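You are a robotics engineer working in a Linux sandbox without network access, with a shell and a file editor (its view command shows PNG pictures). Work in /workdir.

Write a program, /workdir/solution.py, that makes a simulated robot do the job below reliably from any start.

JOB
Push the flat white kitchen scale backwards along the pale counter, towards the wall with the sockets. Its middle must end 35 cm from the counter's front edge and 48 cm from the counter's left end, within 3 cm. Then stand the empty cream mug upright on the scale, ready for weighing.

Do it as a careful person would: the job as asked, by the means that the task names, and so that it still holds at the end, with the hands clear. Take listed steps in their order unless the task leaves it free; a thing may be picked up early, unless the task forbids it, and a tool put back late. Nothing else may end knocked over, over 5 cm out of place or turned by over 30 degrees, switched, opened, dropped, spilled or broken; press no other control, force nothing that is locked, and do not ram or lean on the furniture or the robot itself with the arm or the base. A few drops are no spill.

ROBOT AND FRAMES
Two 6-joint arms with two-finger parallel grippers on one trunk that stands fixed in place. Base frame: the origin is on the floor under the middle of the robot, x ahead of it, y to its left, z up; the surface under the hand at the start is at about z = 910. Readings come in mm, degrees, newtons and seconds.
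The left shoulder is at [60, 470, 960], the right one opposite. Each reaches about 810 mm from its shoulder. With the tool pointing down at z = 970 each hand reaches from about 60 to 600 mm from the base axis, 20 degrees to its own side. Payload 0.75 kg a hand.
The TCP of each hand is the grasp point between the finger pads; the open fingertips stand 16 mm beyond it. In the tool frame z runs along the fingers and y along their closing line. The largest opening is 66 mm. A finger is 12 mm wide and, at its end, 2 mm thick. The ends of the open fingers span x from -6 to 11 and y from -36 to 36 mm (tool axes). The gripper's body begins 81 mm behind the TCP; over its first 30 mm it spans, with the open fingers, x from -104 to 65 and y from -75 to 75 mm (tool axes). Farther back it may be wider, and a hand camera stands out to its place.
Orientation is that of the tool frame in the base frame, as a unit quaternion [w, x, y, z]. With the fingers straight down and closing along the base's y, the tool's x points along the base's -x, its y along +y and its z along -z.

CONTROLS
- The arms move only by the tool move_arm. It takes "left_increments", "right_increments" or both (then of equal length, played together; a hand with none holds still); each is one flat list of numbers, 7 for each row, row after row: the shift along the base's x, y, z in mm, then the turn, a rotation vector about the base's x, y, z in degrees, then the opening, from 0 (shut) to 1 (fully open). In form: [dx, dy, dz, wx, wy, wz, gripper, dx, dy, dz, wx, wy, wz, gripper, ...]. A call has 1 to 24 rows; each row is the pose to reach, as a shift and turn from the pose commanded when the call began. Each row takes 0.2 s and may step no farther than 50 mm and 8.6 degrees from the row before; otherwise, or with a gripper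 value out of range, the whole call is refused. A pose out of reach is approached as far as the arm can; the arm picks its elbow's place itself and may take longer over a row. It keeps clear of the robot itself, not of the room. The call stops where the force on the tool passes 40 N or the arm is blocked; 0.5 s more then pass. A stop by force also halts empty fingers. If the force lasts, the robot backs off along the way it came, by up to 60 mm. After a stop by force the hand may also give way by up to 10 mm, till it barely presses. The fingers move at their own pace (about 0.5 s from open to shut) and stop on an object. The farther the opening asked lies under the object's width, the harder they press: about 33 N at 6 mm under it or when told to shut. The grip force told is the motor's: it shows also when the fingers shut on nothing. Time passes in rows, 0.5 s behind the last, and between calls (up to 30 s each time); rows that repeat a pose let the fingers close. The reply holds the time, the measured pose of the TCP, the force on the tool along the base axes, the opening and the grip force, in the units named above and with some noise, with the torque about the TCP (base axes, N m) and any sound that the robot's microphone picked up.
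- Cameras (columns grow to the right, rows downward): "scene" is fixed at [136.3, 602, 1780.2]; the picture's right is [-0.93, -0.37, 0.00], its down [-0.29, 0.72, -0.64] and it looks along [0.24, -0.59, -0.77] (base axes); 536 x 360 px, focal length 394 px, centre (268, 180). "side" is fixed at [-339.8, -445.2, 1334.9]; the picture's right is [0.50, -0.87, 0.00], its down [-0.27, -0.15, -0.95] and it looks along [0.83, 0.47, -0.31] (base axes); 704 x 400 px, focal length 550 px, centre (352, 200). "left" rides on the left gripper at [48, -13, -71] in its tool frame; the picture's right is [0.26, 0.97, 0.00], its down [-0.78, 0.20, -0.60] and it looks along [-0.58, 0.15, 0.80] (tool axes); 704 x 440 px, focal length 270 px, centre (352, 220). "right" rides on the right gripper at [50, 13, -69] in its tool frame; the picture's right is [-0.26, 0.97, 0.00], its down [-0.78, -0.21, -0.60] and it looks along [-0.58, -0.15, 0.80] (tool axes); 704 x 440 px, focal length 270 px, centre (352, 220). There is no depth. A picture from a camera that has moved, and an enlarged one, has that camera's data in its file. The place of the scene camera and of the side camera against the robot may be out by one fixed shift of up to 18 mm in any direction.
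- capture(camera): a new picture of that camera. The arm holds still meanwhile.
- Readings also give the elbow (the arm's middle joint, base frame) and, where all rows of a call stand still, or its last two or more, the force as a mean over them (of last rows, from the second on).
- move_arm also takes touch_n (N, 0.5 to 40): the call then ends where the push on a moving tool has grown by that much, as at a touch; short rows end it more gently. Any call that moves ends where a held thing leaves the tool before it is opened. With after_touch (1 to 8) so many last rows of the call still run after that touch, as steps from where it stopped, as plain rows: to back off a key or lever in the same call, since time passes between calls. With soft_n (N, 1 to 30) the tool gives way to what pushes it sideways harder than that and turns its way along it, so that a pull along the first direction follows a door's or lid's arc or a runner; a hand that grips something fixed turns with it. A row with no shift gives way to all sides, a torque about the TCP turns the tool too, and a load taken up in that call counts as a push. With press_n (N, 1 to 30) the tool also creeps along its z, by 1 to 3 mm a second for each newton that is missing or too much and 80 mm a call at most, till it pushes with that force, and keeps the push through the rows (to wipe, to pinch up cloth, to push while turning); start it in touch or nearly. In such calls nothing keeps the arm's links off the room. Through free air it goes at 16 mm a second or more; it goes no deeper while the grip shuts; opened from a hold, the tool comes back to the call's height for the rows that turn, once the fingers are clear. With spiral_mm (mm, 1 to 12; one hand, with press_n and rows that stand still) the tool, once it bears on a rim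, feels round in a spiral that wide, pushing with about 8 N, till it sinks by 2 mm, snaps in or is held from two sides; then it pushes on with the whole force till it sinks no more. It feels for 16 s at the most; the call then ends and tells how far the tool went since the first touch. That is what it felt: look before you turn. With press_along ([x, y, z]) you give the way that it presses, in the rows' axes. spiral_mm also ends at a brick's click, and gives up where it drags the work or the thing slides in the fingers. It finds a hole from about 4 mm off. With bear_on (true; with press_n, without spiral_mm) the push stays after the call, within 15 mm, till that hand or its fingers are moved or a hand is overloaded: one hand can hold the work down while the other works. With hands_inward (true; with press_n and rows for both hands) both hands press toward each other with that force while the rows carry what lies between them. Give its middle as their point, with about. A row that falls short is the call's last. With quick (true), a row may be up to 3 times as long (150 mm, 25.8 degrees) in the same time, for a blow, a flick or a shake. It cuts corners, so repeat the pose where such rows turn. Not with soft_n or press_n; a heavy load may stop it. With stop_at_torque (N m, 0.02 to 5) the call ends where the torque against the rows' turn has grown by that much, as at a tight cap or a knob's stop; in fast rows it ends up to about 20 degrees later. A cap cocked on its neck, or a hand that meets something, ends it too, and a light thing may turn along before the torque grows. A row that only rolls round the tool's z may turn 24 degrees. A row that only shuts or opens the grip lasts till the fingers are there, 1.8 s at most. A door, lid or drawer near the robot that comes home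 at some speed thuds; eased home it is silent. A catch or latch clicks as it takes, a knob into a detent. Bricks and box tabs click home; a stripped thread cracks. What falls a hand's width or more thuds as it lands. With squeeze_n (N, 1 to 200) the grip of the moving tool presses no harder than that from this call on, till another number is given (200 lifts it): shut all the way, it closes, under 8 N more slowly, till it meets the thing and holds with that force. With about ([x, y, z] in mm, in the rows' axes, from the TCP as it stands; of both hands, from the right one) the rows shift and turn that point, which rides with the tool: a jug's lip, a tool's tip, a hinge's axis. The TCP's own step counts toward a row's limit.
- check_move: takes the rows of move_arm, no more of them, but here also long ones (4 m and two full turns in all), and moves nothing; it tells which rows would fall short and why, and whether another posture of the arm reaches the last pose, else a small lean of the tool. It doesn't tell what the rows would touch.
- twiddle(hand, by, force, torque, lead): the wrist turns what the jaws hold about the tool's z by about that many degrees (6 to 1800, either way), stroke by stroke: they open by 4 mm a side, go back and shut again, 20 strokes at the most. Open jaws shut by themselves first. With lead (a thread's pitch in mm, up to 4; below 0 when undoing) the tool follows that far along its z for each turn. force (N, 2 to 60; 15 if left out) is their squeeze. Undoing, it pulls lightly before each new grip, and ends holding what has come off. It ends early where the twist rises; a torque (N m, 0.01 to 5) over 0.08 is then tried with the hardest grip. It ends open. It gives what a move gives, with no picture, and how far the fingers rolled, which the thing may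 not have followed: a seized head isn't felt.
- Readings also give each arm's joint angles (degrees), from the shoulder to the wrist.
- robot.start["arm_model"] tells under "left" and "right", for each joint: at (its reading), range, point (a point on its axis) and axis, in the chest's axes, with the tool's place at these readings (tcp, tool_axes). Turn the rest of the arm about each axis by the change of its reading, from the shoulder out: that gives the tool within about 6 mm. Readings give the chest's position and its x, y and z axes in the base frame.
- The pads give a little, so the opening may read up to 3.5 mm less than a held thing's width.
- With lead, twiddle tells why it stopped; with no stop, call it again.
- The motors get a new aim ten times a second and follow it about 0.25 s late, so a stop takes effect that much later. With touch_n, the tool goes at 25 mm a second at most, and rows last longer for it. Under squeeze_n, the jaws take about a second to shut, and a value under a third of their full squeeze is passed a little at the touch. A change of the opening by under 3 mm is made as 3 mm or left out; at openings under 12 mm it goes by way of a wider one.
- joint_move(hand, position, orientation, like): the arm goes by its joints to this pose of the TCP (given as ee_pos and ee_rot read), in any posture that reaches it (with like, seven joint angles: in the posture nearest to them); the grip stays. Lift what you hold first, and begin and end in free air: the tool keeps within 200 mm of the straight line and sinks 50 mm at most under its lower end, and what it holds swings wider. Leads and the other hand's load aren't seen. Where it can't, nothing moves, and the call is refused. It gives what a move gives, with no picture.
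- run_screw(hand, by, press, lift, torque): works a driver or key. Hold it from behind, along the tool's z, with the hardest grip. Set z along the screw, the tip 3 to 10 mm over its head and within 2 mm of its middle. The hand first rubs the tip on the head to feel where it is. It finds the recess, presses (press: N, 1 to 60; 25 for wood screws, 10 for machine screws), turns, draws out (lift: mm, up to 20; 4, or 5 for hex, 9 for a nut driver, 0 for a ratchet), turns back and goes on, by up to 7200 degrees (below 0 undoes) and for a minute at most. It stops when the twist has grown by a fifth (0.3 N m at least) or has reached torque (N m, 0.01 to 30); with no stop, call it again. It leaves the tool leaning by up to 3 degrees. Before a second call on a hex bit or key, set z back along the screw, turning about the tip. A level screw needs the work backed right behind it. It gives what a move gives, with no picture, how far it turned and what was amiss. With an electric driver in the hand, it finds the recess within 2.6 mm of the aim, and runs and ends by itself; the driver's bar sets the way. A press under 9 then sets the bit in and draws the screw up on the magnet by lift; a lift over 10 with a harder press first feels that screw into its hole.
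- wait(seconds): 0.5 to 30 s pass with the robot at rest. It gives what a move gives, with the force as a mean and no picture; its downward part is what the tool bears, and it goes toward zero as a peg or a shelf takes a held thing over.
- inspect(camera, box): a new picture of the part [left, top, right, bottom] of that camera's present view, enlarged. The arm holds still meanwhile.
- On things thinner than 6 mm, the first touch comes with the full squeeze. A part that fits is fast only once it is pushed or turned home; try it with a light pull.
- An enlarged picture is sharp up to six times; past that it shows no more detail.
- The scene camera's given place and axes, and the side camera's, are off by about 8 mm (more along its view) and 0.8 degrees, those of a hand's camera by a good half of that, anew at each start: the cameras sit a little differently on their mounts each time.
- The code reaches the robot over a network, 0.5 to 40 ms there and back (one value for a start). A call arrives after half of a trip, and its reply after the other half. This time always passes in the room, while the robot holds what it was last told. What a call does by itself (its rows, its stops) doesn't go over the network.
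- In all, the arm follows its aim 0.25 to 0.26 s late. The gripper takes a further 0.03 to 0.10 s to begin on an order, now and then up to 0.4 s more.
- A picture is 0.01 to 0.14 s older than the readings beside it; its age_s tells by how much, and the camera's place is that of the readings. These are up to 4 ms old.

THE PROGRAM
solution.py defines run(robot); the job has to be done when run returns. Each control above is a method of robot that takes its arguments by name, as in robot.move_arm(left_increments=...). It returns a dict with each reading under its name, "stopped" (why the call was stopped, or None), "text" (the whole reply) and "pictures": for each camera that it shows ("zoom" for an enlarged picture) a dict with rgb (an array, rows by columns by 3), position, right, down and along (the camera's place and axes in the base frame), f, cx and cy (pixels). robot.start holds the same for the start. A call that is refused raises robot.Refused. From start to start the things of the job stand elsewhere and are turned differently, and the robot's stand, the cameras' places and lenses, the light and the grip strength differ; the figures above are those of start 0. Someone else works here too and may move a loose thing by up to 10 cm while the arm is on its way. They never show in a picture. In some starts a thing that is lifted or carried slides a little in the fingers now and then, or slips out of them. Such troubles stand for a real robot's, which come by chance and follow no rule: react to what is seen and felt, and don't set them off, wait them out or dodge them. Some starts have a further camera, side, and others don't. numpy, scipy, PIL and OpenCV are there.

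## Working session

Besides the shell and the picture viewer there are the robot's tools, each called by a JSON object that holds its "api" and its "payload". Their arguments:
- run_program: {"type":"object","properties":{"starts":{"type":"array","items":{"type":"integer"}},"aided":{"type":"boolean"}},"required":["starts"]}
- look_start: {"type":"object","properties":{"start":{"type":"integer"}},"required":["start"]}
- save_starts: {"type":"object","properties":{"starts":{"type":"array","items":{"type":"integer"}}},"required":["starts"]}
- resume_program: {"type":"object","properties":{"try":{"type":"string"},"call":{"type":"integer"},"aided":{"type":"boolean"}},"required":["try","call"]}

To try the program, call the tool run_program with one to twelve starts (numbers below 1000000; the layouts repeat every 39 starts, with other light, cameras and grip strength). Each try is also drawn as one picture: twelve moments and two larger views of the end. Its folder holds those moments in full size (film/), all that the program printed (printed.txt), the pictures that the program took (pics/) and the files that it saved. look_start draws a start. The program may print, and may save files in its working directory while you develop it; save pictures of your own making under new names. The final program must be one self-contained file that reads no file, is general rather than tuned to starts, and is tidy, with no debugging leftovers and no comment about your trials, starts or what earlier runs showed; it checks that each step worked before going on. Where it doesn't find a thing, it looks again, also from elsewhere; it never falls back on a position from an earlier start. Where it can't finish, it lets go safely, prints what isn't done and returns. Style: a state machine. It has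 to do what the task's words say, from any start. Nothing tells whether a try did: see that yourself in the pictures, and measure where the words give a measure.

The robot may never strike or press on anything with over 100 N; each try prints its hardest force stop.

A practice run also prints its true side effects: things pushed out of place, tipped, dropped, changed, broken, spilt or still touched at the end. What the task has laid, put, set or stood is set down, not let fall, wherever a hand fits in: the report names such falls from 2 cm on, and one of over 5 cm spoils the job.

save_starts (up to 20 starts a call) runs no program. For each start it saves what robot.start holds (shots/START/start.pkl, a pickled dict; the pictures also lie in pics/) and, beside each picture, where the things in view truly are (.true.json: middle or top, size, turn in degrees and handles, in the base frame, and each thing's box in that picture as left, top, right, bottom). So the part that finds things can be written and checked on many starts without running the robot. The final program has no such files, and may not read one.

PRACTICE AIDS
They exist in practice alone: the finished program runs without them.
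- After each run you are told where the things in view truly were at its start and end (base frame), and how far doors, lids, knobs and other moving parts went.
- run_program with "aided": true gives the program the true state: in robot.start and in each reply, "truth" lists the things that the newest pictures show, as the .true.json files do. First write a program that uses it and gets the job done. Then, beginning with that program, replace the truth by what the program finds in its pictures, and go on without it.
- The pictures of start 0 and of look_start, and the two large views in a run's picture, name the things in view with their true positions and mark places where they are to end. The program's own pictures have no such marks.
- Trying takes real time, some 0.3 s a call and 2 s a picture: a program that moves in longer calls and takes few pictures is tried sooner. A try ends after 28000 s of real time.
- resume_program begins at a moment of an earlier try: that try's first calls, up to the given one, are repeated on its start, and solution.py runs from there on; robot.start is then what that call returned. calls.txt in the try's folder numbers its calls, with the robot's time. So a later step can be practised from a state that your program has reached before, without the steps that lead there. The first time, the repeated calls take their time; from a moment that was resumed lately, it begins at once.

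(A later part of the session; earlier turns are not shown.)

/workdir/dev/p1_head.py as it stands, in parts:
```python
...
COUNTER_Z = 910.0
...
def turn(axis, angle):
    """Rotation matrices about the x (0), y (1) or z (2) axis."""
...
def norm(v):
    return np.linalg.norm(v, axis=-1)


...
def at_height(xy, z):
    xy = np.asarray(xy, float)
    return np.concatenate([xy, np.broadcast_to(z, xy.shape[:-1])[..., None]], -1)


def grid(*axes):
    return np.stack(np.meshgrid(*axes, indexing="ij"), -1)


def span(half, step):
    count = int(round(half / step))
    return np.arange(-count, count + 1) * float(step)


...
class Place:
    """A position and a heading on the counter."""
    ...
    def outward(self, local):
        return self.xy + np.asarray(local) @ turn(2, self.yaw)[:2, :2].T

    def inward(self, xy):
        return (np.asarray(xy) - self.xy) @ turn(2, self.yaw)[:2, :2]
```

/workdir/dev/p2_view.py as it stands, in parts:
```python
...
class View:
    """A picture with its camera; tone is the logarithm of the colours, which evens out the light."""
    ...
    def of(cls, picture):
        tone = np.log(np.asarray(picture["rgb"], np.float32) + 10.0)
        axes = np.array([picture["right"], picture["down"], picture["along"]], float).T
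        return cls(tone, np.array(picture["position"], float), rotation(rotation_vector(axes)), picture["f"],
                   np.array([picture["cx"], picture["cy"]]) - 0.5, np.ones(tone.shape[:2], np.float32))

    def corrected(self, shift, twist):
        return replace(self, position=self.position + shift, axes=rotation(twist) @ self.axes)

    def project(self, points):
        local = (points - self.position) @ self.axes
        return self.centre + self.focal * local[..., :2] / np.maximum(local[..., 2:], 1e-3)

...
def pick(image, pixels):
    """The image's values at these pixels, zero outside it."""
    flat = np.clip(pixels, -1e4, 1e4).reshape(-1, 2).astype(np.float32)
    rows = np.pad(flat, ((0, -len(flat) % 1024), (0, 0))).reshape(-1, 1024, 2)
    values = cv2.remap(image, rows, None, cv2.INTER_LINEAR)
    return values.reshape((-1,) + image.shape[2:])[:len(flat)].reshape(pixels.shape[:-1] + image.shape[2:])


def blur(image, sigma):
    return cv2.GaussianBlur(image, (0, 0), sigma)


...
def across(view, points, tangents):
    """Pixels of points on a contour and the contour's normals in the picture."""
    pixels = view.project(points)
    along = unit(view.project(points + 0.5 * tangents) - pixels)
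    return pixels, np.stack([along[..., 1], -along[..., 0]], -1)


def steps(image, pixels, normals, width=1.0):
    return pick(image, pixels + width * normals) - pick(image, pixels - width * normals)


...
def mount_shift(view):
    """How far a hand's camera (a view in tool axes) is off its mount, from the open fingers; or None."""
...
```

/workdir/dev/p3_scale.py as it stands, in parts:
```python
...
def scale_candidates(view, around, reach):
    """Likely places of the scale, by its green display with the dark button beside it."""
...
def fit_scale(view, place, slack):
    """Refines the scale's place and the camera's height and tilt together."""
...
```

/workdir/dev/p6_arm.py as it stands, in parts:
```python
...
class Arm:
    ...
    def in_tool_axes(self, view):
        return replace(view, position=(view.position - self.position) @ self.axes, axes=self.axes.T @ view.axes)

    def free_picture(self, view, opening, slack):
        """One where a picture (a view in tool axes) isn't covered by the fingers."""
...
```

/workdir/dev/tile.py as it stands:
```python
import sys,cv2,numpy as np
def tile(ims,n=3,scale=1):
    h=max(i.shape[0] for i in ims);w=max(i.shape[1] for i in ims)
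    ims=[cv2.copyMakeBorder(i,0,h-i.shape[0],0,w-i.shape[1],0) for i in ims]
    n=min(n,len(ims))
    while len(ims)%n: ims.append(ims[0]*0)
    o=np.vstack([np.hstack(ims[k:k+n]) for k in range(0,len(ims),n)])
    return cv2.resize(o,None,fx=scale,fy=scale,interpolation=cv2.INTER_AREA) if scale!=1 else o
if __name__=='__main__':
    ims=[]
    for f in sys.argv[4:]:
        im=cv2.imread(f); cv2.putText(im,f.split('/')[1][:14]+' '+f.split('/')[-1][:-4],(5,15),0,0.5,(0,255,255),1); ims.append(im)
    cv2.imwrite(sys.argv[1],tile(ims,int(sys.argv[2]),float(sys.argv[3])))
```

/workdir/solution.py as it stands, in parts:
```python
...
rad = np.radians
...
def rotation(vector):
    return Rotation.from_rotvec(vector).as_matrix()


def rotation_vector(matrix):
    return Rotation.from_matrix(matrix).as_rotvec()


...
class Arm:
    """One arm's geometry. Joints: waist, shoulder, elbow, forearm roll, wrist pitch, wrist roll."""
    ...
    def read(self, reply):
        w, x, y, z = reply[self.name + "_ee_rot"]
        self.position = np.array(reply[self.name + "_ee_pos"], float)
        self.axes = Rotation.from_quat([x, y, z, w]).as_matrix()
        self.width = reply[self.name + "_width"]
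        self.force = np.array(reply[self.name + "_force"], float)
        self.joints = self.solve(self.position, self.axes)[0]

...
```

View /workdir/v/a.png

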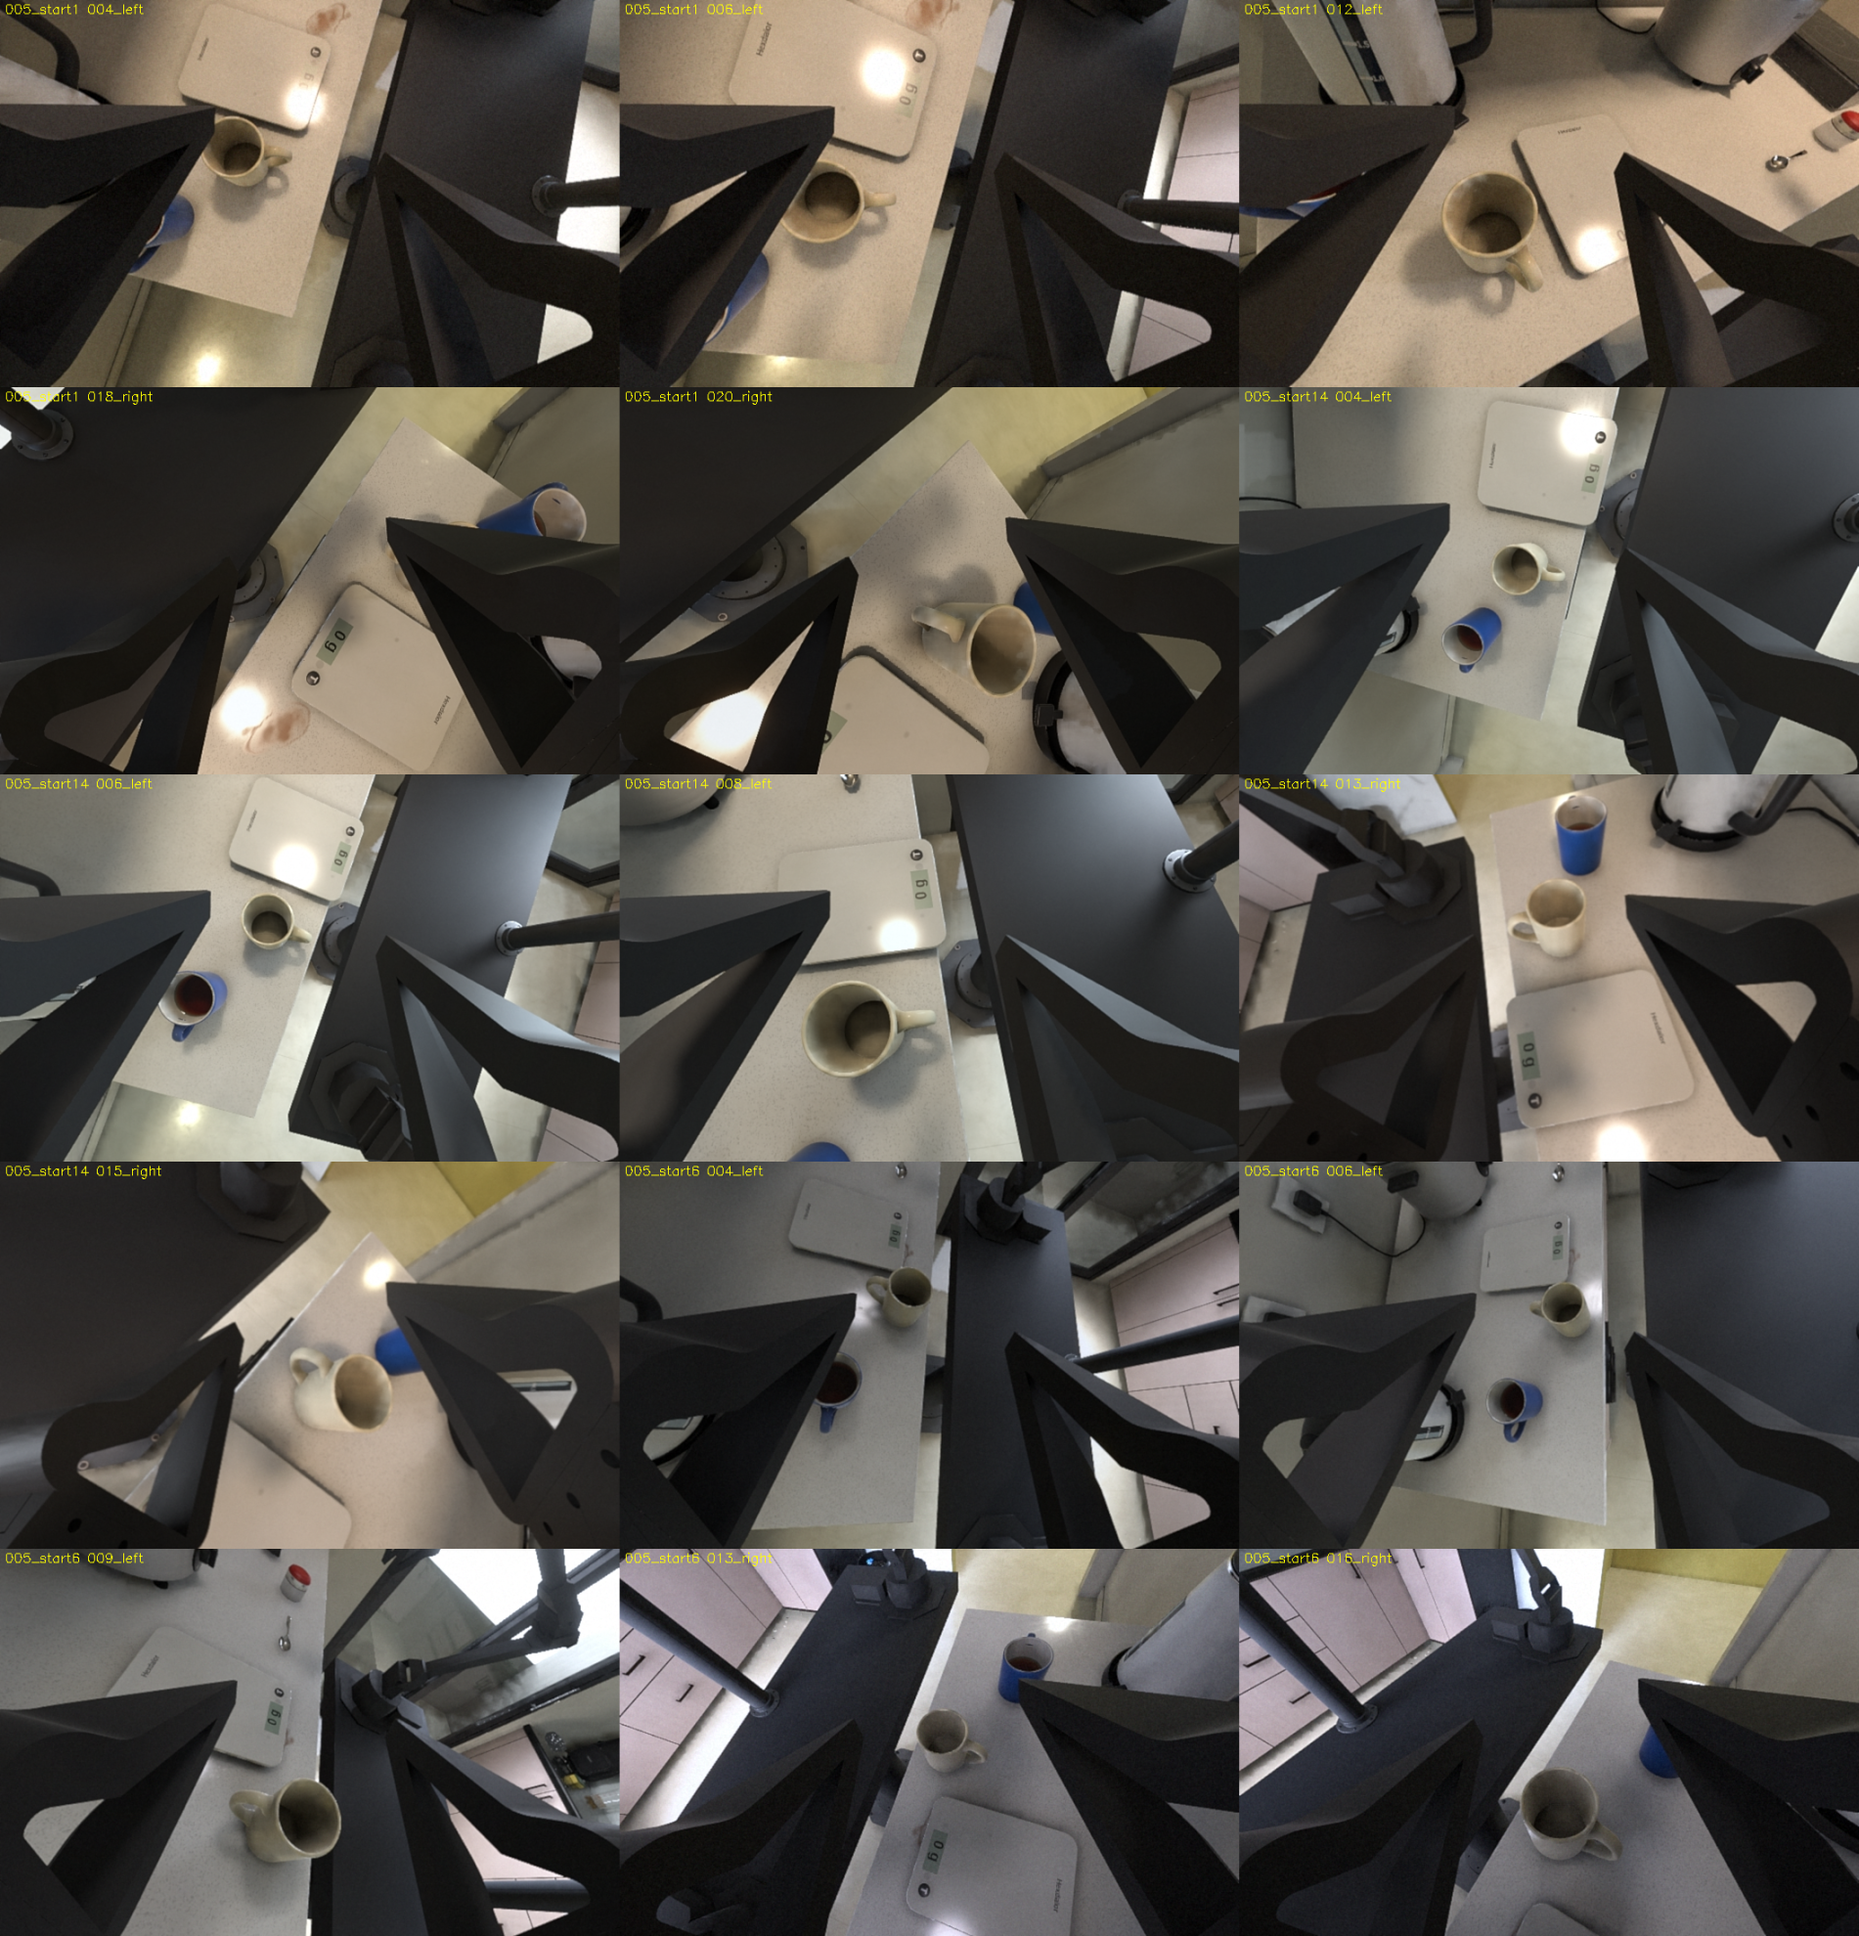

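```bash
cd /workdir; cat > dev/lag.py <<'E'
import pickle,sys
exec(open('solution.py').read().split('# ======== development only')[0])
np.set_printoptions(precision=1,suppress=True,linewidth=200)
for d in sys.argv[1:]:
    L=pickle.load(open(d+'/log.pkl','rb')); s=L[0][2]
    for n in('left','right'):
        a=Arm(n,s); P,A=a.position.copy(),a.axes.copy(); print(d,n,s[n+'_ee_rot']); t=0; q=a.joints
        for name,k,r in L[1:]:
            if name=='move_arm' and n+'_increments' in k:
                rows=np.array(k[n+'_increments']).reshape(-1,7); row=rows[-1]; P=P+row[:3]; A=rotation(rad(row[3:6]))@A
                a.read(r); w=np.degrees(rotation_vector(A@a.axes.T)); print('  w',w,'tool',w@a.axes,'q',np.degrees(a.joints),np.array(r[n+'_joint angles'])[[0,1,3,4,5,6]],'M',np.array(r[n+'_moment'])*10); q=a.joints
E
python3 dev/lag.py runs/005_start6 runs/005_start14
```

```text
runs/005_start6 left [-0.005, 0.001, 1.0, -0.001]
  w [-1.7 -0.5 -0.2] tool [0.1 1.6 0.7] q [ -24.3    9.8   49.6  -49.7   97.6 -128.4] [ 24.3   9.8  49.6  49.7  97.7 128.4] M [ 0.3 -1.4  1.3]
  w [-2.4 -1.  -0.7] tool [1.4 2.2 0.5] q [ -56.3   -8.8   65.3  -10.6   76.1 -125.8] [ 56.4  -8.8  65.2  10.5  76.1 125.8] M [ 3.6  2.9 -1.1]
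  w [-2.1 -0.6  0.4] tool [0.2 2.1 0.7] q [ -38.3   26.6   60.1  -64.2   63.4 -121.5] [ 38.3  26.6  60.3  64.2  63.4 121.4] M [ 2.6  1.2 -3.8]
  w [ 0.3 -0.8 -0.1] tool [-0.2 -0.8  0.2] q [  3.4 -32.  105.5   0.3  98.5   4. ] [ -3.4 -32.  105.5  -0.3  98.6  -3.9] M [-0.8 -4.4 -0.1]
runs/005_start6 right [-0.004, 0.0, 1.0, -0.002]
  w [-0.5 -0.5 -0.3] tool [ 0.6 -0.5  0.2] q [ -4.1 -32.6 106.6   1.8  96.   -4.4] [ -4.2 -32.6 106.7   1.9  96.   -4.5] M [-1.2  0.9 -0.4]
  w [1.4 0.2 0.7] tool [ 0.2  1.4 -0.6] q [ 24.6  18.5  47.2  57.1 100.6 103.1] [ 24.6  18.5  47.2  57.1 100.6 103.1] M [-1.  -0.4 -0.7]
  w [ 1.7 -0.2  0.6] tool [-0.2  1.4 -1.1] q [33.  16.5 75.1 67.9 85.2 74.2] [33.  16.5 75.2 68.  85.2 74.1] M [-2.1  0.4  3.3]
runs/005_start14 left [-0.004, 0.0, 1.0, 0.005]
  w [-1.2  0.6 -0.4] tool [-0.5  1.3 -0.1] q [ -53.9    6.    39.5   -5.2  107.5 -139.7] [ 53.8   5.9  39.6   5.4 107.3 139.6] M [-2.7 -3.2  1. ]
  w [-1.6 -0.8 -0.4] tool [0.3 1.7 0.7] q [ -18.5   -9.2   61.7  -36.   103.7 -130.4] [ 18.5  -9.2  61.7  36.1 103.7 130.4] M [ 3.1  2.9 -1. ]
  w [-0.7  0.2 -0.8] tool [-0.5  0.9  0.4] q [-24.4 -15.6 106.7 -53.5  74.6 -83.2] [ 24.4 -15.7 106.7  53.5  74.6  83.1] M [ 2.2  1.9 -3. ]
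  w [ 1.  -1.   0.1] tool [-1.  -1.   0.1] q [  4.8 -32.3 106.3  -0.7  97.3   5.2] [ -4.8 -32.3 106.2   0.6  97.4  -5.3] M [-0.8 -4.2 -0.4]
runs/005_start14 right [-0.004, 0.0, 1.0, -0.006]
  w [-1.2 -0.6 -0.4] tool [ 1.3 -0.6  0.2] q [ -5.6 -32.3 105.4   2.8  96.8  -5.7] [ -5.6 -32.2 105.3   2.7  96.9  -5.7] M [-0.9  3.3 -0.7]
  w [ 1.8 -0.2  0.9] tool [ 0.6  1.9 -0.4] q [ 53.7  17.8  60.8  31.4  51.5 137. ] [ 53.7  17.8  60.8  31.4  51.5 136.9] M [0.3 1.  1. ]
  w [0.6 0.1 1.4] tool [ 0.3  1.2 -0.8] q [61.5 31.8 50.4 42.6 57.6 79.1] [61.5 31.8 50.4 42.6 57.6 78.9] M [ 2.1 -0.8 -1.9]
```

```bash
cd /workdir; cat > dev/p4_corner.py <<'E'

# ---------------------------------------------------------------- finding the counter's corner

def contrast(image, pixels, normals):
    """The size of a sharp change of colour across a contour; soft shadows count for little."""
    return norm(steps(image, pixels, normals, 1.5) - 0.5 * (steps(image, pixels + 3 * normals, normals, 1.5)
                                                            + steps(image, pixels - 3 * normals, normals, 1.5)) * 0.6)


def edge_map(view, frame, xs, ys, axis):
    """For points of the counter's plane: how surely an edge along one of the frame's axes passes there."""
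    points = at_height(frame.outward(grid(xs, ys)), COUNTER_Z)
    pixels, normals = across(view, points, turn(2, frame.yaw)[:, axis])
    seen = (pick(view.free, pixels + 6 * normals) > 0.99) & (pick(view.free, pixels - 6 * normals) > 0.99)
    smooth = blur(view.tone, 0.8)
    change = steps(smooth, pixels, normals, 1.8) - 0.15 * steps(smooth, pixels, normals, 6.0)
    change = cv2.blur(change * seen[..., None], (1, 5) if axis == 0 else (5, 1))
    return np.clip((norm(change) - 0.025) / 0.05, 0, 1) * seen, seen


def share(sure, seen, axis, least):
    return sure.sum(axis) / np.maximum(seen.sum(axis), least)


def find_corner(view, scale):
    """The counter's front left corner, looked for outward from the scale, or None."""
    xs, ys, best = np.arange(-500.0, 0.0, 2.0), np.arange(-200.0, 340.0, 5.0), None
    lines = []
    for yaw in rad(span(12, 1)):
        sure, seen = edge_map(view, Place(scale.xy, yaw), xs, ys, 1)
        lines.append(share(sure, seen, 1, 40))
    lines = np.array(lines)
    strong = np.flatnonzero(lines.max(0) > max(0.55, 0.7 * lines.max()))
    if not len(strong):
        return None
    inner = lines[:, max(strong[-1] - 9, 0):strong[-1] + 1]
    k, i = np.unravel_index(np.argmax(blur(inner, 0.8)), inner.shape)
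    front = Place(scale.xy, rad(span(12, 1))[k])
    front = Place(front.outward([xs[max(strong[-1] - 9, 0) + i], 0.0]), front.yaw)

    ys = np.arange(100.0, 900.0, 2.0)
    sure, seen = edge_map(view, front, span(10, 2), ys, 1)
    runs, known = sure.max(0), seen.all(0)
    before = [share(runs[max(j - 45, 0):j] * known[max(j - 45, 0):j], known[max(j - 45, 0):j], 0, 20) for j in range(len(ys))]
    after = [share(runs[j + 5:j + 35] * known[j + 5:j + 35], known[j + 5:j + 35], 0, 15) for j in range(len(ys))]
    ends = np.max([share(*edge_map(view, Place(front.xy, front.yaw), np.arange(10.0, 260.0, 5.0), ys, 0), 0, 16)], 0)
    score = ends + 0.5 * np.array(before) - 0.3 * np.array(after)
    j = np.argmax(blur(score[None], 1.0)[0])
    return Place(front.outward([0.0, ys[j]]), front.yaw), score[j], ends[j], before[j], after[j], lines[k, max(strong[-1] - 9, 0) + i]

E
cat > dev/data.py <<'E'
import pickle,glob,json,sys,time
sys.path.insert(0,'dev')
from tile import tile
exec(''.join(open(f).read() for f in sorted(glob.glob('dev/p[1-6]_*.py'))))
np.set_printoptions(precision=1,suppress=True,linewidth=200)
def hand_views(d,tags=None):
    L=pickle.load(open(d+'/log.pkl','rb')); s=L[0][2]
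    arms={n:Arm(n,s) for n in('left','right')}
    for a in arms.values():
        a.mount_shift=mount_shift(a.camera)
    truth={}; tag=None
    for name,k,r in L:
        if name=='mark': tag=k['tag']
        if 'left_ee_pos' in r:
            for a in arms.values(): a.read(r)
        T=r.get('truth') or []
        m=sorted([t for t in T if t['name']=='mug'],key=lambda t:t['centre'][1])
        for t in T: truth[t['name']]=t
        if len(m)==2 and 'blue' not in truth: truth['blue']=m[1]
        for t in m:
            if 'blue' in truth and norm(np.array(t['centre'])-truth['blue']['centre'])>15: truth['cream']=t
        if name=='capture' and k['camera'] in arms and (tags is None or tag in tags):
            a=arms[k['camera']]; p=r['pictures'][a.name]; v=View.of(p)
            if a.mount_shift is None: a.mount_shift=mount_shift(a.in_tool_axes(v))
            v=v.corrected(a.axes@(a.mount_shift if a.mount_shift is not None else np.zeros(3)),np.zeros(3))
            v.free=a.free_picture(a.in_tool_axes(v),a.width,3 if a.mount_shift is not None else 20)
            yield tag,a,v,p['rgb'],dict(truth)
def draw(im,v,P,c,closed=False):
    u=v.project(P); cv2.polylines(im,[np.clip(u*16,-1e6,1e6).astype(np.int32)],closed,c,1,cv2.LINE_AA,4)
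E
cat > dev/t4.py <<'E'
exec(open('dev/data.py').read())
for d in sys.argv[1:]:
    for tag,a,v,rgb,T in hand_views(d,['survey']):
        sc=np.array(T['kitchen scale']['centre'][:2]); co=np.array([280,T['tea counter worktop']['top'][1]+750])
        c=scale_candidates(v,sc,(120,120)); out=f'{d[5:]} {a.name[0]} '
        f=fit_scale(v,c[0][1],np.array([6,rad(3),rad(3)])) if c else None
        if f is None: print(out,'no scale',c[0][0] if c else 0); continue
        v2,S,m,fit=f
        out+=f'{c[0][0]:.2f} n{len(m)} cost {fit.cost:.1f} S{S.xy-sc} {np.degrees(S.yaw):.1f} c{fit.x[3:]*[1,57.3,57.3]}'
        r=find_corner(v2,S)
        if r: out+=f' C{r[0].xy-co} {np.degrees(r[0].yaw):.1f} rel{r[0].inward(S.xy)-(sc-co)} {np.round(np.array(r[1:])*100)}'
        print(out)
E
time python3 dev/t4.py runs/005*
```

```text
005_start1 l  no scale 0.46143526
005_start1 l  no scale 0.6361681
005_start1 r 0.83 n4 cost 1.1 S[-1.2  6. ] -2.1 c[-5.4 -1.1 -0.8] C[ 6.7 32.6] -3.0 rel[ 13. -18.] [150. 100. 100.   0.  93.]
005_start14 l 0.77 n3 cost 0.4 S[1.7 2.4] -2.2 c[-2.1  1.7 -1.5] C[25.6 10.8] -5.0 rel[22. -1.] [109.  62.  94.   0.  91.]
005_start14 l 0.89 n4 cost 1.0 S[-13.8   3.2] -0.9 c[0.  2.3 1. ] C[-5.5  9.3] -2.0 rel[10. -3.] [147.  97. 100.   0.  88.]
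005_start14 r 0.92 n3 cost 0.4 S[-8.5 10.8] -1.8 c[3.9 0.3 1.1] C[-82.7  -0.2] 6.0 rel[20. -3.] [ 70.  52.  96. 100.  77.]
005_start6 l 0.90 n4 cost 1.5 S[ -1.7 -16.6] -0.9 c[ 4.  -3.2  1.2] C[  6.6 -11.6] -2.0 rel[11.  1.] [120.  76. 100.  17.  92.]
005_start6 l 0.93 n4 cost 1.4 S[  5.  -11.8] -0.6 c[ 0.  -2.9  1.7] C[-10.  -14.8] 0.0 rel[15.  3.] [148. 100. 100.   6. 100.]
005_start6 r 0.88 n4 cost 1.5 S[ 20.6 -28.3] -0.1 c[ 4.7 -3.   0.5] C[ 23.9 -98.3] -1.0 rel[ 5. 73.] [119.  77.  96.  19.  98.]
real	0m4.465s
user	0m4.108s
sys	0m0.319s
```

```bash
cd /workdir; ls -la . dev runs | head -100; cat dev/p1_head.py dev/p2_view.py
```

```text
.:
total 68
drwxr-xr-x  8 agent agent  4096 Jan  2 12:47 .
drwxr-xr-x 22 root  root   4096 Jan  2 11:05 ..
drwxr-xr-x  2 agent agent  4096 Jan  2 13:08 dev
-rw-r--r--  1 agent agent   592 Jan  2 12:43 mont.py
drwxr-xr-x  2 agent agent  4096 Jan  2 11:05 pics
drwxr-xr-x  8 agent agent  4096 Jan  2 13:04 runs
drwxr-xr-x 22 agent agent  4096 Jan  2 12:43 shots
-rw-r--r--  1 agent agent 25738 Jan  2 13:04 solution.py
drwxr-xr-x  3 agent agent  4096 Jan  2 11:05 start0
-rw-r--r--  1 agent agent   678 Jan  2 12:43 summ.py
drwxr-xr-x  2 agent agent  4096 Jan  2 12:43 v

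dev:
total 96
drwxr-xr-x 2 agent agent 4096 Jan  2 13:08 .
drwxr-xr-x 8 agent agent 4096 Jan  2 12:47 ..
-rw-r--r-- 1 agent agent 1716 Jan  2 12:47 base.py
-rw-r--r-- 1 agent agent 1557 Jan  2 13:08 data.py
-rw-r--r-- 1 agent agent 2750 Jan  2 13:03 exp1.py
-rw-r--r-- 1 agent agent 1083 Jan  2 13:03 harness.py
-rw-r--r-- 1 agent agent  784 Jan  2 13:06 lag.py
-rw-r--r-- 1 agent agent  967 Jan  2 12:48 m1.py
-rw-r--r-- 1 agent agent 1398 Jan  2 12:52 m2.py
-rw-r--r-- 1 agent agent 1584 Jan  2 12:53 m3.py
-rw-r--r-- 1 agent agent 2863 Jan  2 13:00 p1_head.py
-rw-r--r-- 1 agent agent 4763 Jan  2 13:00 p2_view.py
-rw-r--r-- 1 agent agent 5232 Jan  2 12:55 p3_scale.py
-rw-r--r-- 1 agent agent 2752 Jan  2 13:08 p4_corner.py
-rw-r--r-- 1 agent agent 9047 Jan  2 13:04 p6_arm.py
-rw-r--r-- 1 agent agent 1336 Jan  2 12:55 t1.py
-rw-r--r-- 1 agent agent 2048 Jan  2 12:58 t2.py
-rw-r--r-- 1 agent agent  800 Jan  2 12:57 t3.py
-rw-r--r-- 1 agent agent  757 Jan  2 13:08 t4.py
-rw-r--r-- 1 agent agent  698 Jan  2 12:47 tile.py

runs:
total 32
drwxr-xr-x 8 agent agent 4096 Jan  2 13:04 .
drwxr-xr-x 8 agent agent 4096 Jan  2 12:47 ..
drwxr-xr-x 4 agent agent 4096 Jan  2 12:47 002_start0
drwxr-xr-x 4 agent agent 4096 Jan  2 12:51 003_start0
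drwxr-xr-x 4 agent agent 4096 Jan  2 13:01 004_start1
drwxr-xr-x 4 agent agent 4096 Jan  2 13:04 005_start1
drwxr-xr-x 4 agent agent 4096 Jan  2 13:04 005_start14
drwxr-xr-x 4 agent agent 4096 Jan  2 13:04 005_start6
"""Pushes the kitchen scale to its place on the counter, then stands the cream mug on it.

Lengths are in mm and angles in radians, in the base frame unless a name says otherwise.
The arms' readings are a little off, so every contact is aimed from a close picture in which
the thing itself shows how the hand really stands.
"""
from dataclasses import dataclass, replace

import cv2
import numpy as np
from scipy.optimize import least_squares
from scipy.spatial.transform import Rotation

rad = np.radians
UP = np.array([0.0, 0.0, 1.0])

COUNTER_Z = 910.0
GOAL_FROM_CORNER = np.array([350.0, -480.0])
GOAL_TOLERANCE = 30.0

# The scale's own axes: x from the display to the logo, y to the left, origin in its middle.
SCALE_HALF = np.array([110.0, 85.0])
SCALE_CORNER_RADIUS = 20.0
SCALE_Z = COUNTER_Z + 18.0
DISPLAY, DISPLAY_HALF = np.array([-86.0, 0.0]), np.array([12.0, 30.0])
BUTTON, BUTTON_RADIUS = np.array([-86.0, -55.0]), 8.8
LOGO, LOGO_HALF = np.array([92.0, 0.0]), np.array([3.0, 20.5])

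MUG_RADIUS, MUG_WALL, MUG_HEIGHT, HANDLE_REACH = 39.0, 4.0, 95.0, 77.0

# Corners of the open finger on the tool's +y side: back root, back tip, front tip, front root.
FINGER = np.array([[18.0, 63.0, -42.0], [8.4, 33.0, 16.0], [-2.0, 33.0, 16.0], [-23.0, 38.5, -42.0]])
FULL_OPENING = 66.0


# ---------------------------------------------------------------- geometry

def turn(axis, angle):
    """Rotation matrices about the x (0), y (1) or z (2) axis."""
    angle = np.asarray(angle, float)
    i, j = (axis + 1) % 3, (axis + 2) % 3
    m = np.zeros(angle.shape + (3, 3))
    m[..., axis, axis] = 1.0
    m[..., i, i] = m[..., j, j] = np.cos(angle)
    m[..., j, i], m[..., i, j] = np.sin(angle), -np.sin(angle)
    return m


def rotation(vector):
    return Rotation.from_rotvec(vector).as_matrix()


def rotation_vector(matrix):
    return Rotation.from_matrix(matrix).as_rotvec()


def wrap(angle):
    return (angle + np.pi) % (2 * np.pi) - np.pi


def norm(v):
    return np.linalg.norm(v, axis=-1)


def unit(v):
    return v / np.maximum(norm(v), 1e-9)[..., None]


def direction(angle):
    return np.stack([np.cos(angle), np.sin(angle)], -1)


def bearing(v):
    return np.arctan2(v[..., 1], v[..., 0])


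def at_height(xy, z):
    xy = np.asarray(xy, float)
    return np.concatenate([xy, np.broadcast_to(z, xy.shape[:-1])[..., None]], -1)


def grid(*axes):
    return np.stack(np.meshgrid(*axes, indexing="ij"), -1)


def span(half, step):
    count = int(round(half / step))
    return np.arange(-count, count + 1) * float(step)


@dataclass
class Place:
    """A position and a heading on the counter."""
    xy: np.ndarray
    yaw: float = 0.0

    def outward(self, local):
        return self.xy + np.asarray(local) @ turn(2, self.yaw)[:2, :2].T

    def inward(self, xy):
        return (np.asarray(xy) - self.xy) @ turn(2, self.yaw)[:2, :2]


# ---------------------------------------------------------------- pictures

@dataclass
class View:
    """A picture with its camera; tone is the logarithm of the colours, which evens out the light."""
    tone: np.ndarray
    position: np.ndarray
    axes: np.ndarray
    focal: float
    centre: np.ndarray
    free: np.ndarray

    @classmethod
    def of(cls, picture):
        tone = np.log(np.asarray(picture["rgb"], np.float32) + 10.0)
        axes = np.array([picture["right"], picture["down"], picture["along"]], float).T
        return cls(tone, np.array(picture["position"], float), rotation(rotation_vector(axes)), picture["f"],
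                   np.array([picture["cx"], picture["cy"]]) - 0.5, np.ones(tone.shape[:2], np.float32))

    def corrected(self, shift, twist):
        return replace(self, position=self.position + shift, axes=rotation(twist) @ self.axes)

    def project(self, points):
        local = (points - self.position) @ self.axes
        return self.centre + self.focal * local[..., :2] / np.maximum(local[..., 2:], 1e-3)

    def sees(self, points):
        return pick(self.free, self.project(points)) > 0.99

    def pixel_size(self, point):
        return float((point - self.position) @ self.axes[:, 2]) / self.focal


def pick(image, pixels):
    """The image's values at these pixels, zero outside it."""
    flat = np.clip(pixels, -1e4, 1e4).reshape(-1, 2).astype(np.float32)
    rows = np.pad(flat, ((0, -len(flat) % 1024), (0, 0))).reshape(-1, 1024, 2)
    values = cv2.remap(image, rows, None, cv2.INTER_LINEAR)
    return values.reshape((-1,) + image.shape[2:])[:len(flat)].reshape(pixels.shape[:-1] + image.shape[2:])


def blur(image, sigma):
    return cv2.GaussianBlur(image, (0, 0), sigma)


def grey(tone):
    return tone.mean(-1)


def green(tone):
    return tone[..., 1] - (tone[..., 0] + tone[..., 2]) / 2


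def yellow(tone):
    return (tone[..., 0] + tone[..., 1]) / 2 - tone[..., 2]


def peak_offset(before, peak, after):
    """Where a parabola through three samples peaks, from the middle one."""
    return np.clip(0.5 * (after - before) / np.maximum(2 * peak - before - after, 1e-9), -0.5, 0.5)


def across(view, points, tangents):
    """Pixels of points on a contour and the contour's normals in the picture."""
    pixels = view.project(points)
    along = unit(view.project(points + 0.5 * tangents) - pixels)
    return pixels, np.stack([along[..., 1], -along[..., 0]], -1)


def steps(image, pixels, normals, width=1.0):
    return pick(image, pixels + width * normals) - pick(image, pixels - width * normals)


def nearest_edges(response, pixels, normals, reach):
    """Where the response peaks along each normal, within reach pixels, and how strongly."""
    offsets = span(reach + 0.5, 0.5)
    values = response(pixels[:, None] + offsets[:, None] * normals[:, None], normals[:, None])
    best = 1 + np.argmax((values * np.exp(-0.5 * (offsets / reach) ** 2))[:, 1:-1], 1)
    before, peak, after = (values[np.arange(len(best)), best + k] for k in (-1, 0, 1))
    return pixels + (offsets[best] + 0.5 * peak_offset(before, peak, after))[:, None] * normals, peak


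def finger_contour():
    """Points and tangents on the fingers' outlines near their tips, the finger to their right."""
    points, tangents = [], []
    for side in (1, -1):
        root, back, front, toe = FINGER * [1, side, 1]
        for a, b, reach in ((back, root, 0.5), (front, back, 0.8), (front, toe, 0.4)):
            sense = -side if b is toe else side
            for share in np.linspace(0.2 if b is back else 0.04, reach, 9):
                points.append(a + share * (b - a))
                tangents.append(sense * unit(b - a))
    return np.array(points), np.array(tangents)


def mount_shift(view):
    """How far a hand's camera (a view in tool axes) is off its mount, from the open fingers; or None."""
    image = grey(blur(view.tone, 1.0))
    points, tangents = finger_contour()
    shifts = grid(span(14, 1.25), span(12, 1.25), span(16, 2)).reshape(-1, 3)
    pixels, normals = across(view, points - shifts[:, None], tangents)
    score = np.minimum(steps(image, pixels, normals, 3.5), 0.6).mean(1)
    shift = shifts[np.argmax(score)]
    for reach in (4, 2):
        pixels, normals = across(view, points - shift, tangents)
        edges, strength = nearest_edges(lambda p, n: steps(image, p, n), pixels, normals, reach)
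        weight = np.clip(strength / 0.3, 0, 1)
        fit = least_squares(lambda s: weight * ((view.project(points - s) - edges) * normals).sum(1),
                            shift, loss="cauchy")
        shift = fit.x
    agree = ((strength > 0.2) & (np.abs(fit.fun) < 1.5)).reshape(6, -1).mean(1)
    return shift if agree.min() > 0.5 and agree.mean() > 0.8 else None
```

```bash
cd /workdir; cat dev/p3_scale.py dev/p4_corner.py
```

```text
# ---------------------------------------------------------------- finding the scale

def scale_print(local, softness):
    """How dark and how green the scale's top is at these points of it."""
    def box(middle, half):
        return np.prod(1 / (1 + np.exp(np.clip((np.abs(local - middle) - half) / softness, -30, 30))), -1)

    def disc(middle, radius):
        return 1 / (1 + np.exp(np.clip((norm(local - middle) - radius) / softness, -30, 30)))

    display, digits = box(DISPLAY, DISPLAY_HALF), box(DISPLAY, [7.0, 15.0])
    dark = (0.35 * display + 0.4 * digits + 1.2 * disc(BUTTON, BUTTON_RADIUS) - 0.5 * disc(BUTTON, 3.5)
            + 0.35 * box(LOGO, LOGO_HALF))
    return dark.astype(np.float32), display.astype(np.float32)


def correlate(image, template):
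    return cv2.matchTemplate(np.ascontiguousarray(image, np.float32), template, cv2.TM_CCOEFF_NORMED)


def scale_candidates(view, around, reach):
    """Likely places of the scale, by its green display with the dark button beside it."""
    step, middle = 2.5, (DISPLAY + [0.0, -17.0])
    cells = around + grid(span(reach[0], step), span(reach[1], step))
    pixels = view.project(at_height(cells, SCALE_Z))
    tone, free = pick(blur(view.tone, 0.7), pixels), pick(view.free, pixels) > 0.99
    greenness = green(tone) * free
    greenness = blur(greenness, 3.0) - cv2.medianBlur(greenness, 5) * 0 - blur(greenness * free, 16.0) / (blur(free.astype(np.float32), 16.0) + 1e-3)
    greenness *= free
    peaks = np.argwhere((greenness == cv2.dilate(greenness, np.ones((15, 15)))) & (greenness > 0.008))
    peaks = sorted(peaks, key=lambda p: -greenness[tuple(p)])[:25]
    patch = middle + grid(span(17.5, step), span(55, step))
    dark, display = scale_print(patch, 1.0)
    window = middle + grid(span(17.5 + 10, step), span(55 + 20, step)) - DISPLAY
    smooth = blur(view.tone, 0.7)
    found = []
    for peak in peaks:
        yaws = rad(np.arange(-180, 180, 6))
        points = cells[tuple(peak)] + np.einsum("kij,abj->kabi", turn(2, yaws)[:, :2, :2], window)
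        tones = pick(smooth, view.project(at_height(points, SCALE_Z)))
        scores = np.array([correlate(-grey(t), dark) + correlate(green(t), display) for t in tones]) / 2
        k, i, j = np.unravel_index(np.argmax(scores), scores.shape)
        offset = (np.array([i, j]) - (np.array(scores.shape[1:]) - 1) / 2) * step
        found.append((scores[k, i, j], Place(Place(cells[tuple(peak)], yaws[k]).outward(offset - DISPLAY), yaws[k])))
    return sorted(found, key=lambda f: -f[0])


# Marks on the scale's top: middle, height over the top, half size of the patch round it.
SCALE_MARKS = ((DISPLAY + [0, 28], 0.0, (17, 9)), (DISPLAY - [0, 26], 0.0, (17, 7.5)),
               (BUTTON, 1.8, (13, 13)), (LOGO, 0.0, (9, 30)))


def match_mark(view, place, mark, reach):
    """The pixel at which one of the scale's marks lies, and how well it matches."""
    middle, height, half = mark
    point = at_height(place.outward(middle), SCALE_Z + height)
    size = view.pixel_size(point)
    if size <= 0:
        return None, 0.0
    step = 0.5
    softness = max(0.35, 0.55 * size)
    window = middle + grid(span(half[0] + reach, step), span(half[1] + reach, step))
    pixels = view.project(at_height(place.outward(window), SCALE_Z + height))
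    inside = pick(view.free, pixels) > 0.99
    dark, _ = scale_print(middle + grid(span(half[0], step), span(half[1], step)), softness)
    image = blur(-grey(pick(view.tone, pixels)), 1.0 if height or middle is not LOGO else 2.0)
    scores = correlate(image, dark)
    scores[cv2.matchTemplate((~inside).astype(np.float32), np.ones_like(dark), cv2.TM_CCORR) > 0.5] = -1
    i, j = np.unravel_index(np.argmax(scores), scores.shape)
    if not (0 < i < len(scores) - 1 and 0 < j < len(scores[0]) - 1):
        return None, 0.0
    cell = np.array([i + peak_offset(*scores[i - 1:i + 2, j]), j + peak_offset(*scores[i, j - 1:j + 2])])
    local = middle + (cell - (np.array(scores.shape) - 1) / 2) * step
    return view.project(at_height(place.outward(local), SCALE_Z + height)), scores[i, j]


def fit_scale(view, place, slack):
    """Refines the scale's place and the camera's height and tilt together."""
    def unpack(p):
        return view.corrected(p[3] * UP, [p[4], p[5], 0.0]), Place(p[:2], p[2])

    def errors(p):
        seen, where = unpack(p)
        misses = [(seen.project(at_height(where.outward(mark[0]), SCALE_Z + mark[1])) - pixel) / noise
                  for mark, pixel, noise in matches]
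        return np.concatenate(misses + [p[3:] / slack])

    p = np.array([*place.xy, place.yaw, 0.0, 0.0, 0.0])
    for reaches in ((7, 7, 7, 0), (3, 3, 3, 22), (2, 2, 2, 3)):
        seen, where = unpack(p)
        matches = []
        for mark, reach in zip(SCALE_MARKS, reaches):
            pixel, score = match_mark(seen, where, mark, reach) if reach else (None, 0.0)
            if score > 0.6:
                size = seen.pixel_size(at_height(where.xy, SCALE_Z))
                matches.append((mark, pixel, 0.2 + 0.1 / size))
        if len(matches) < 2:
            return None
        fit = least_squares(errors, p, x_scale=[1, 1, 0.01, 1, 0.01, 0.01])
        p = fit.x
    return unpack(p) + (matches, fit)


# ---------------------------------------------------------------- finding the counter's corner

def contrast(image, pixels, normals):
    """The size of a sharp change of colour across a contour; soft shadows count for little."""
    return norm(steps(image, pixels, normals, 1.5) - 0.5 * (steps(image, pixels + 3 * normals, normals, 1.5)
                                                            + steps(image, pixels - 3 * normals, normals, 1.5)) * 0.6)


def edge_map(view, frame, xs, ys, axis):
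    """For points of the counter's plane: how surely an edge along one of the frame's axes passes there."""
    points = at_height(frame.outward(grid(xs, ys)), COUNTER_Z)
    pixels, normals = across(view, points, turn(2, frame.yaw)[:, axis])
    seen = (pick(view.free, pixels + 6 * normals) > 0.99) & (pick(view.free, pixels - 6 * normals) > 0.99)
    smooth = blur(view.tone, 0.8)
    change = steps(smooth, pixels, normals, 1.8) - 0.15 * steps(smooth, pixels, normals, 6.0)
    change = cv2.blur(change * seen[..., None], (1, 5) if axis == 0 else (5, 1))
    return np.clip((norm(change) - 0.025) / 0.05, 0, 1) * seen, seen


def share(sure, seen, axis, least):
    return sure.sum(axis) / np.maximum(seen.sum(axis), least)


def find_corner(view, scale):
    """The counter's front left corner, looked for outward from the scale, or None."""
    xs, ys, best = np.arange(-500.0, 0.0, 2.0), np.arange(-200.0, 340.0, 5.0), None
    lines = []
    for yaw in rad(span(12, 1)):
        sure, seen = edge_map(view, Place(scale.xy, yaw), xs, ys, 1)
        lines.append(share(sure, seen, 1, 40))
    lines = np.array(lines)
    strong = np.flatnonzero(lines.max(0) > max(0.55, 0.7 * lines.max()))
    if not len(strong):
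        return None
    inner = lines[:, max(strong[-1] - 9, 0):strong[-1] + 1]
    k, i = np.unravel_index(np.argmax(blur(inner, 0.8)), inner.shape)
    front = Place(scale.xy, rad(span(12, 1))[k])
    front = Place(front.outward([xs[max(strong[-1] - 9, 0) + i], 0.0]), front.yaw)

    ys = np.arange(100.0, 900.0, 2.0)
    sure, seen = edge_map(view, front, span(10, 2), ys, 1)
    runs, known = sure.max(0), seen.all(0)
    before = [share(runs[max(j - 45, 0):j] * known[max(j - 45, 0):j], known[max(j - 45, 0):j], 0, 20) for j in range(len(ys))]
    after = [share(runs[j + 5:j + 35] * known[j + 5:j + 35], known[j + 5:j + 35], 0, 15) for j in range(len(ys))]
    ends = np.max([share(*edge_map(view, Place(front.xy, front.yaw), np.arange(10.0, 260.0, 5.0), ys, 0), 0, 16)], 0)
    score = ends + 0.5 * np.array(before) - 0.3 * np.array(after)
    j = np.argmax(blur(score[None], 1.0)[0])
    return Place(front.outward([0.0, ys[j]]), front.yaw), score[j], ends[j], before[j], after[j], lines[k, max(strong[-1] - 9, 0) + i]
```

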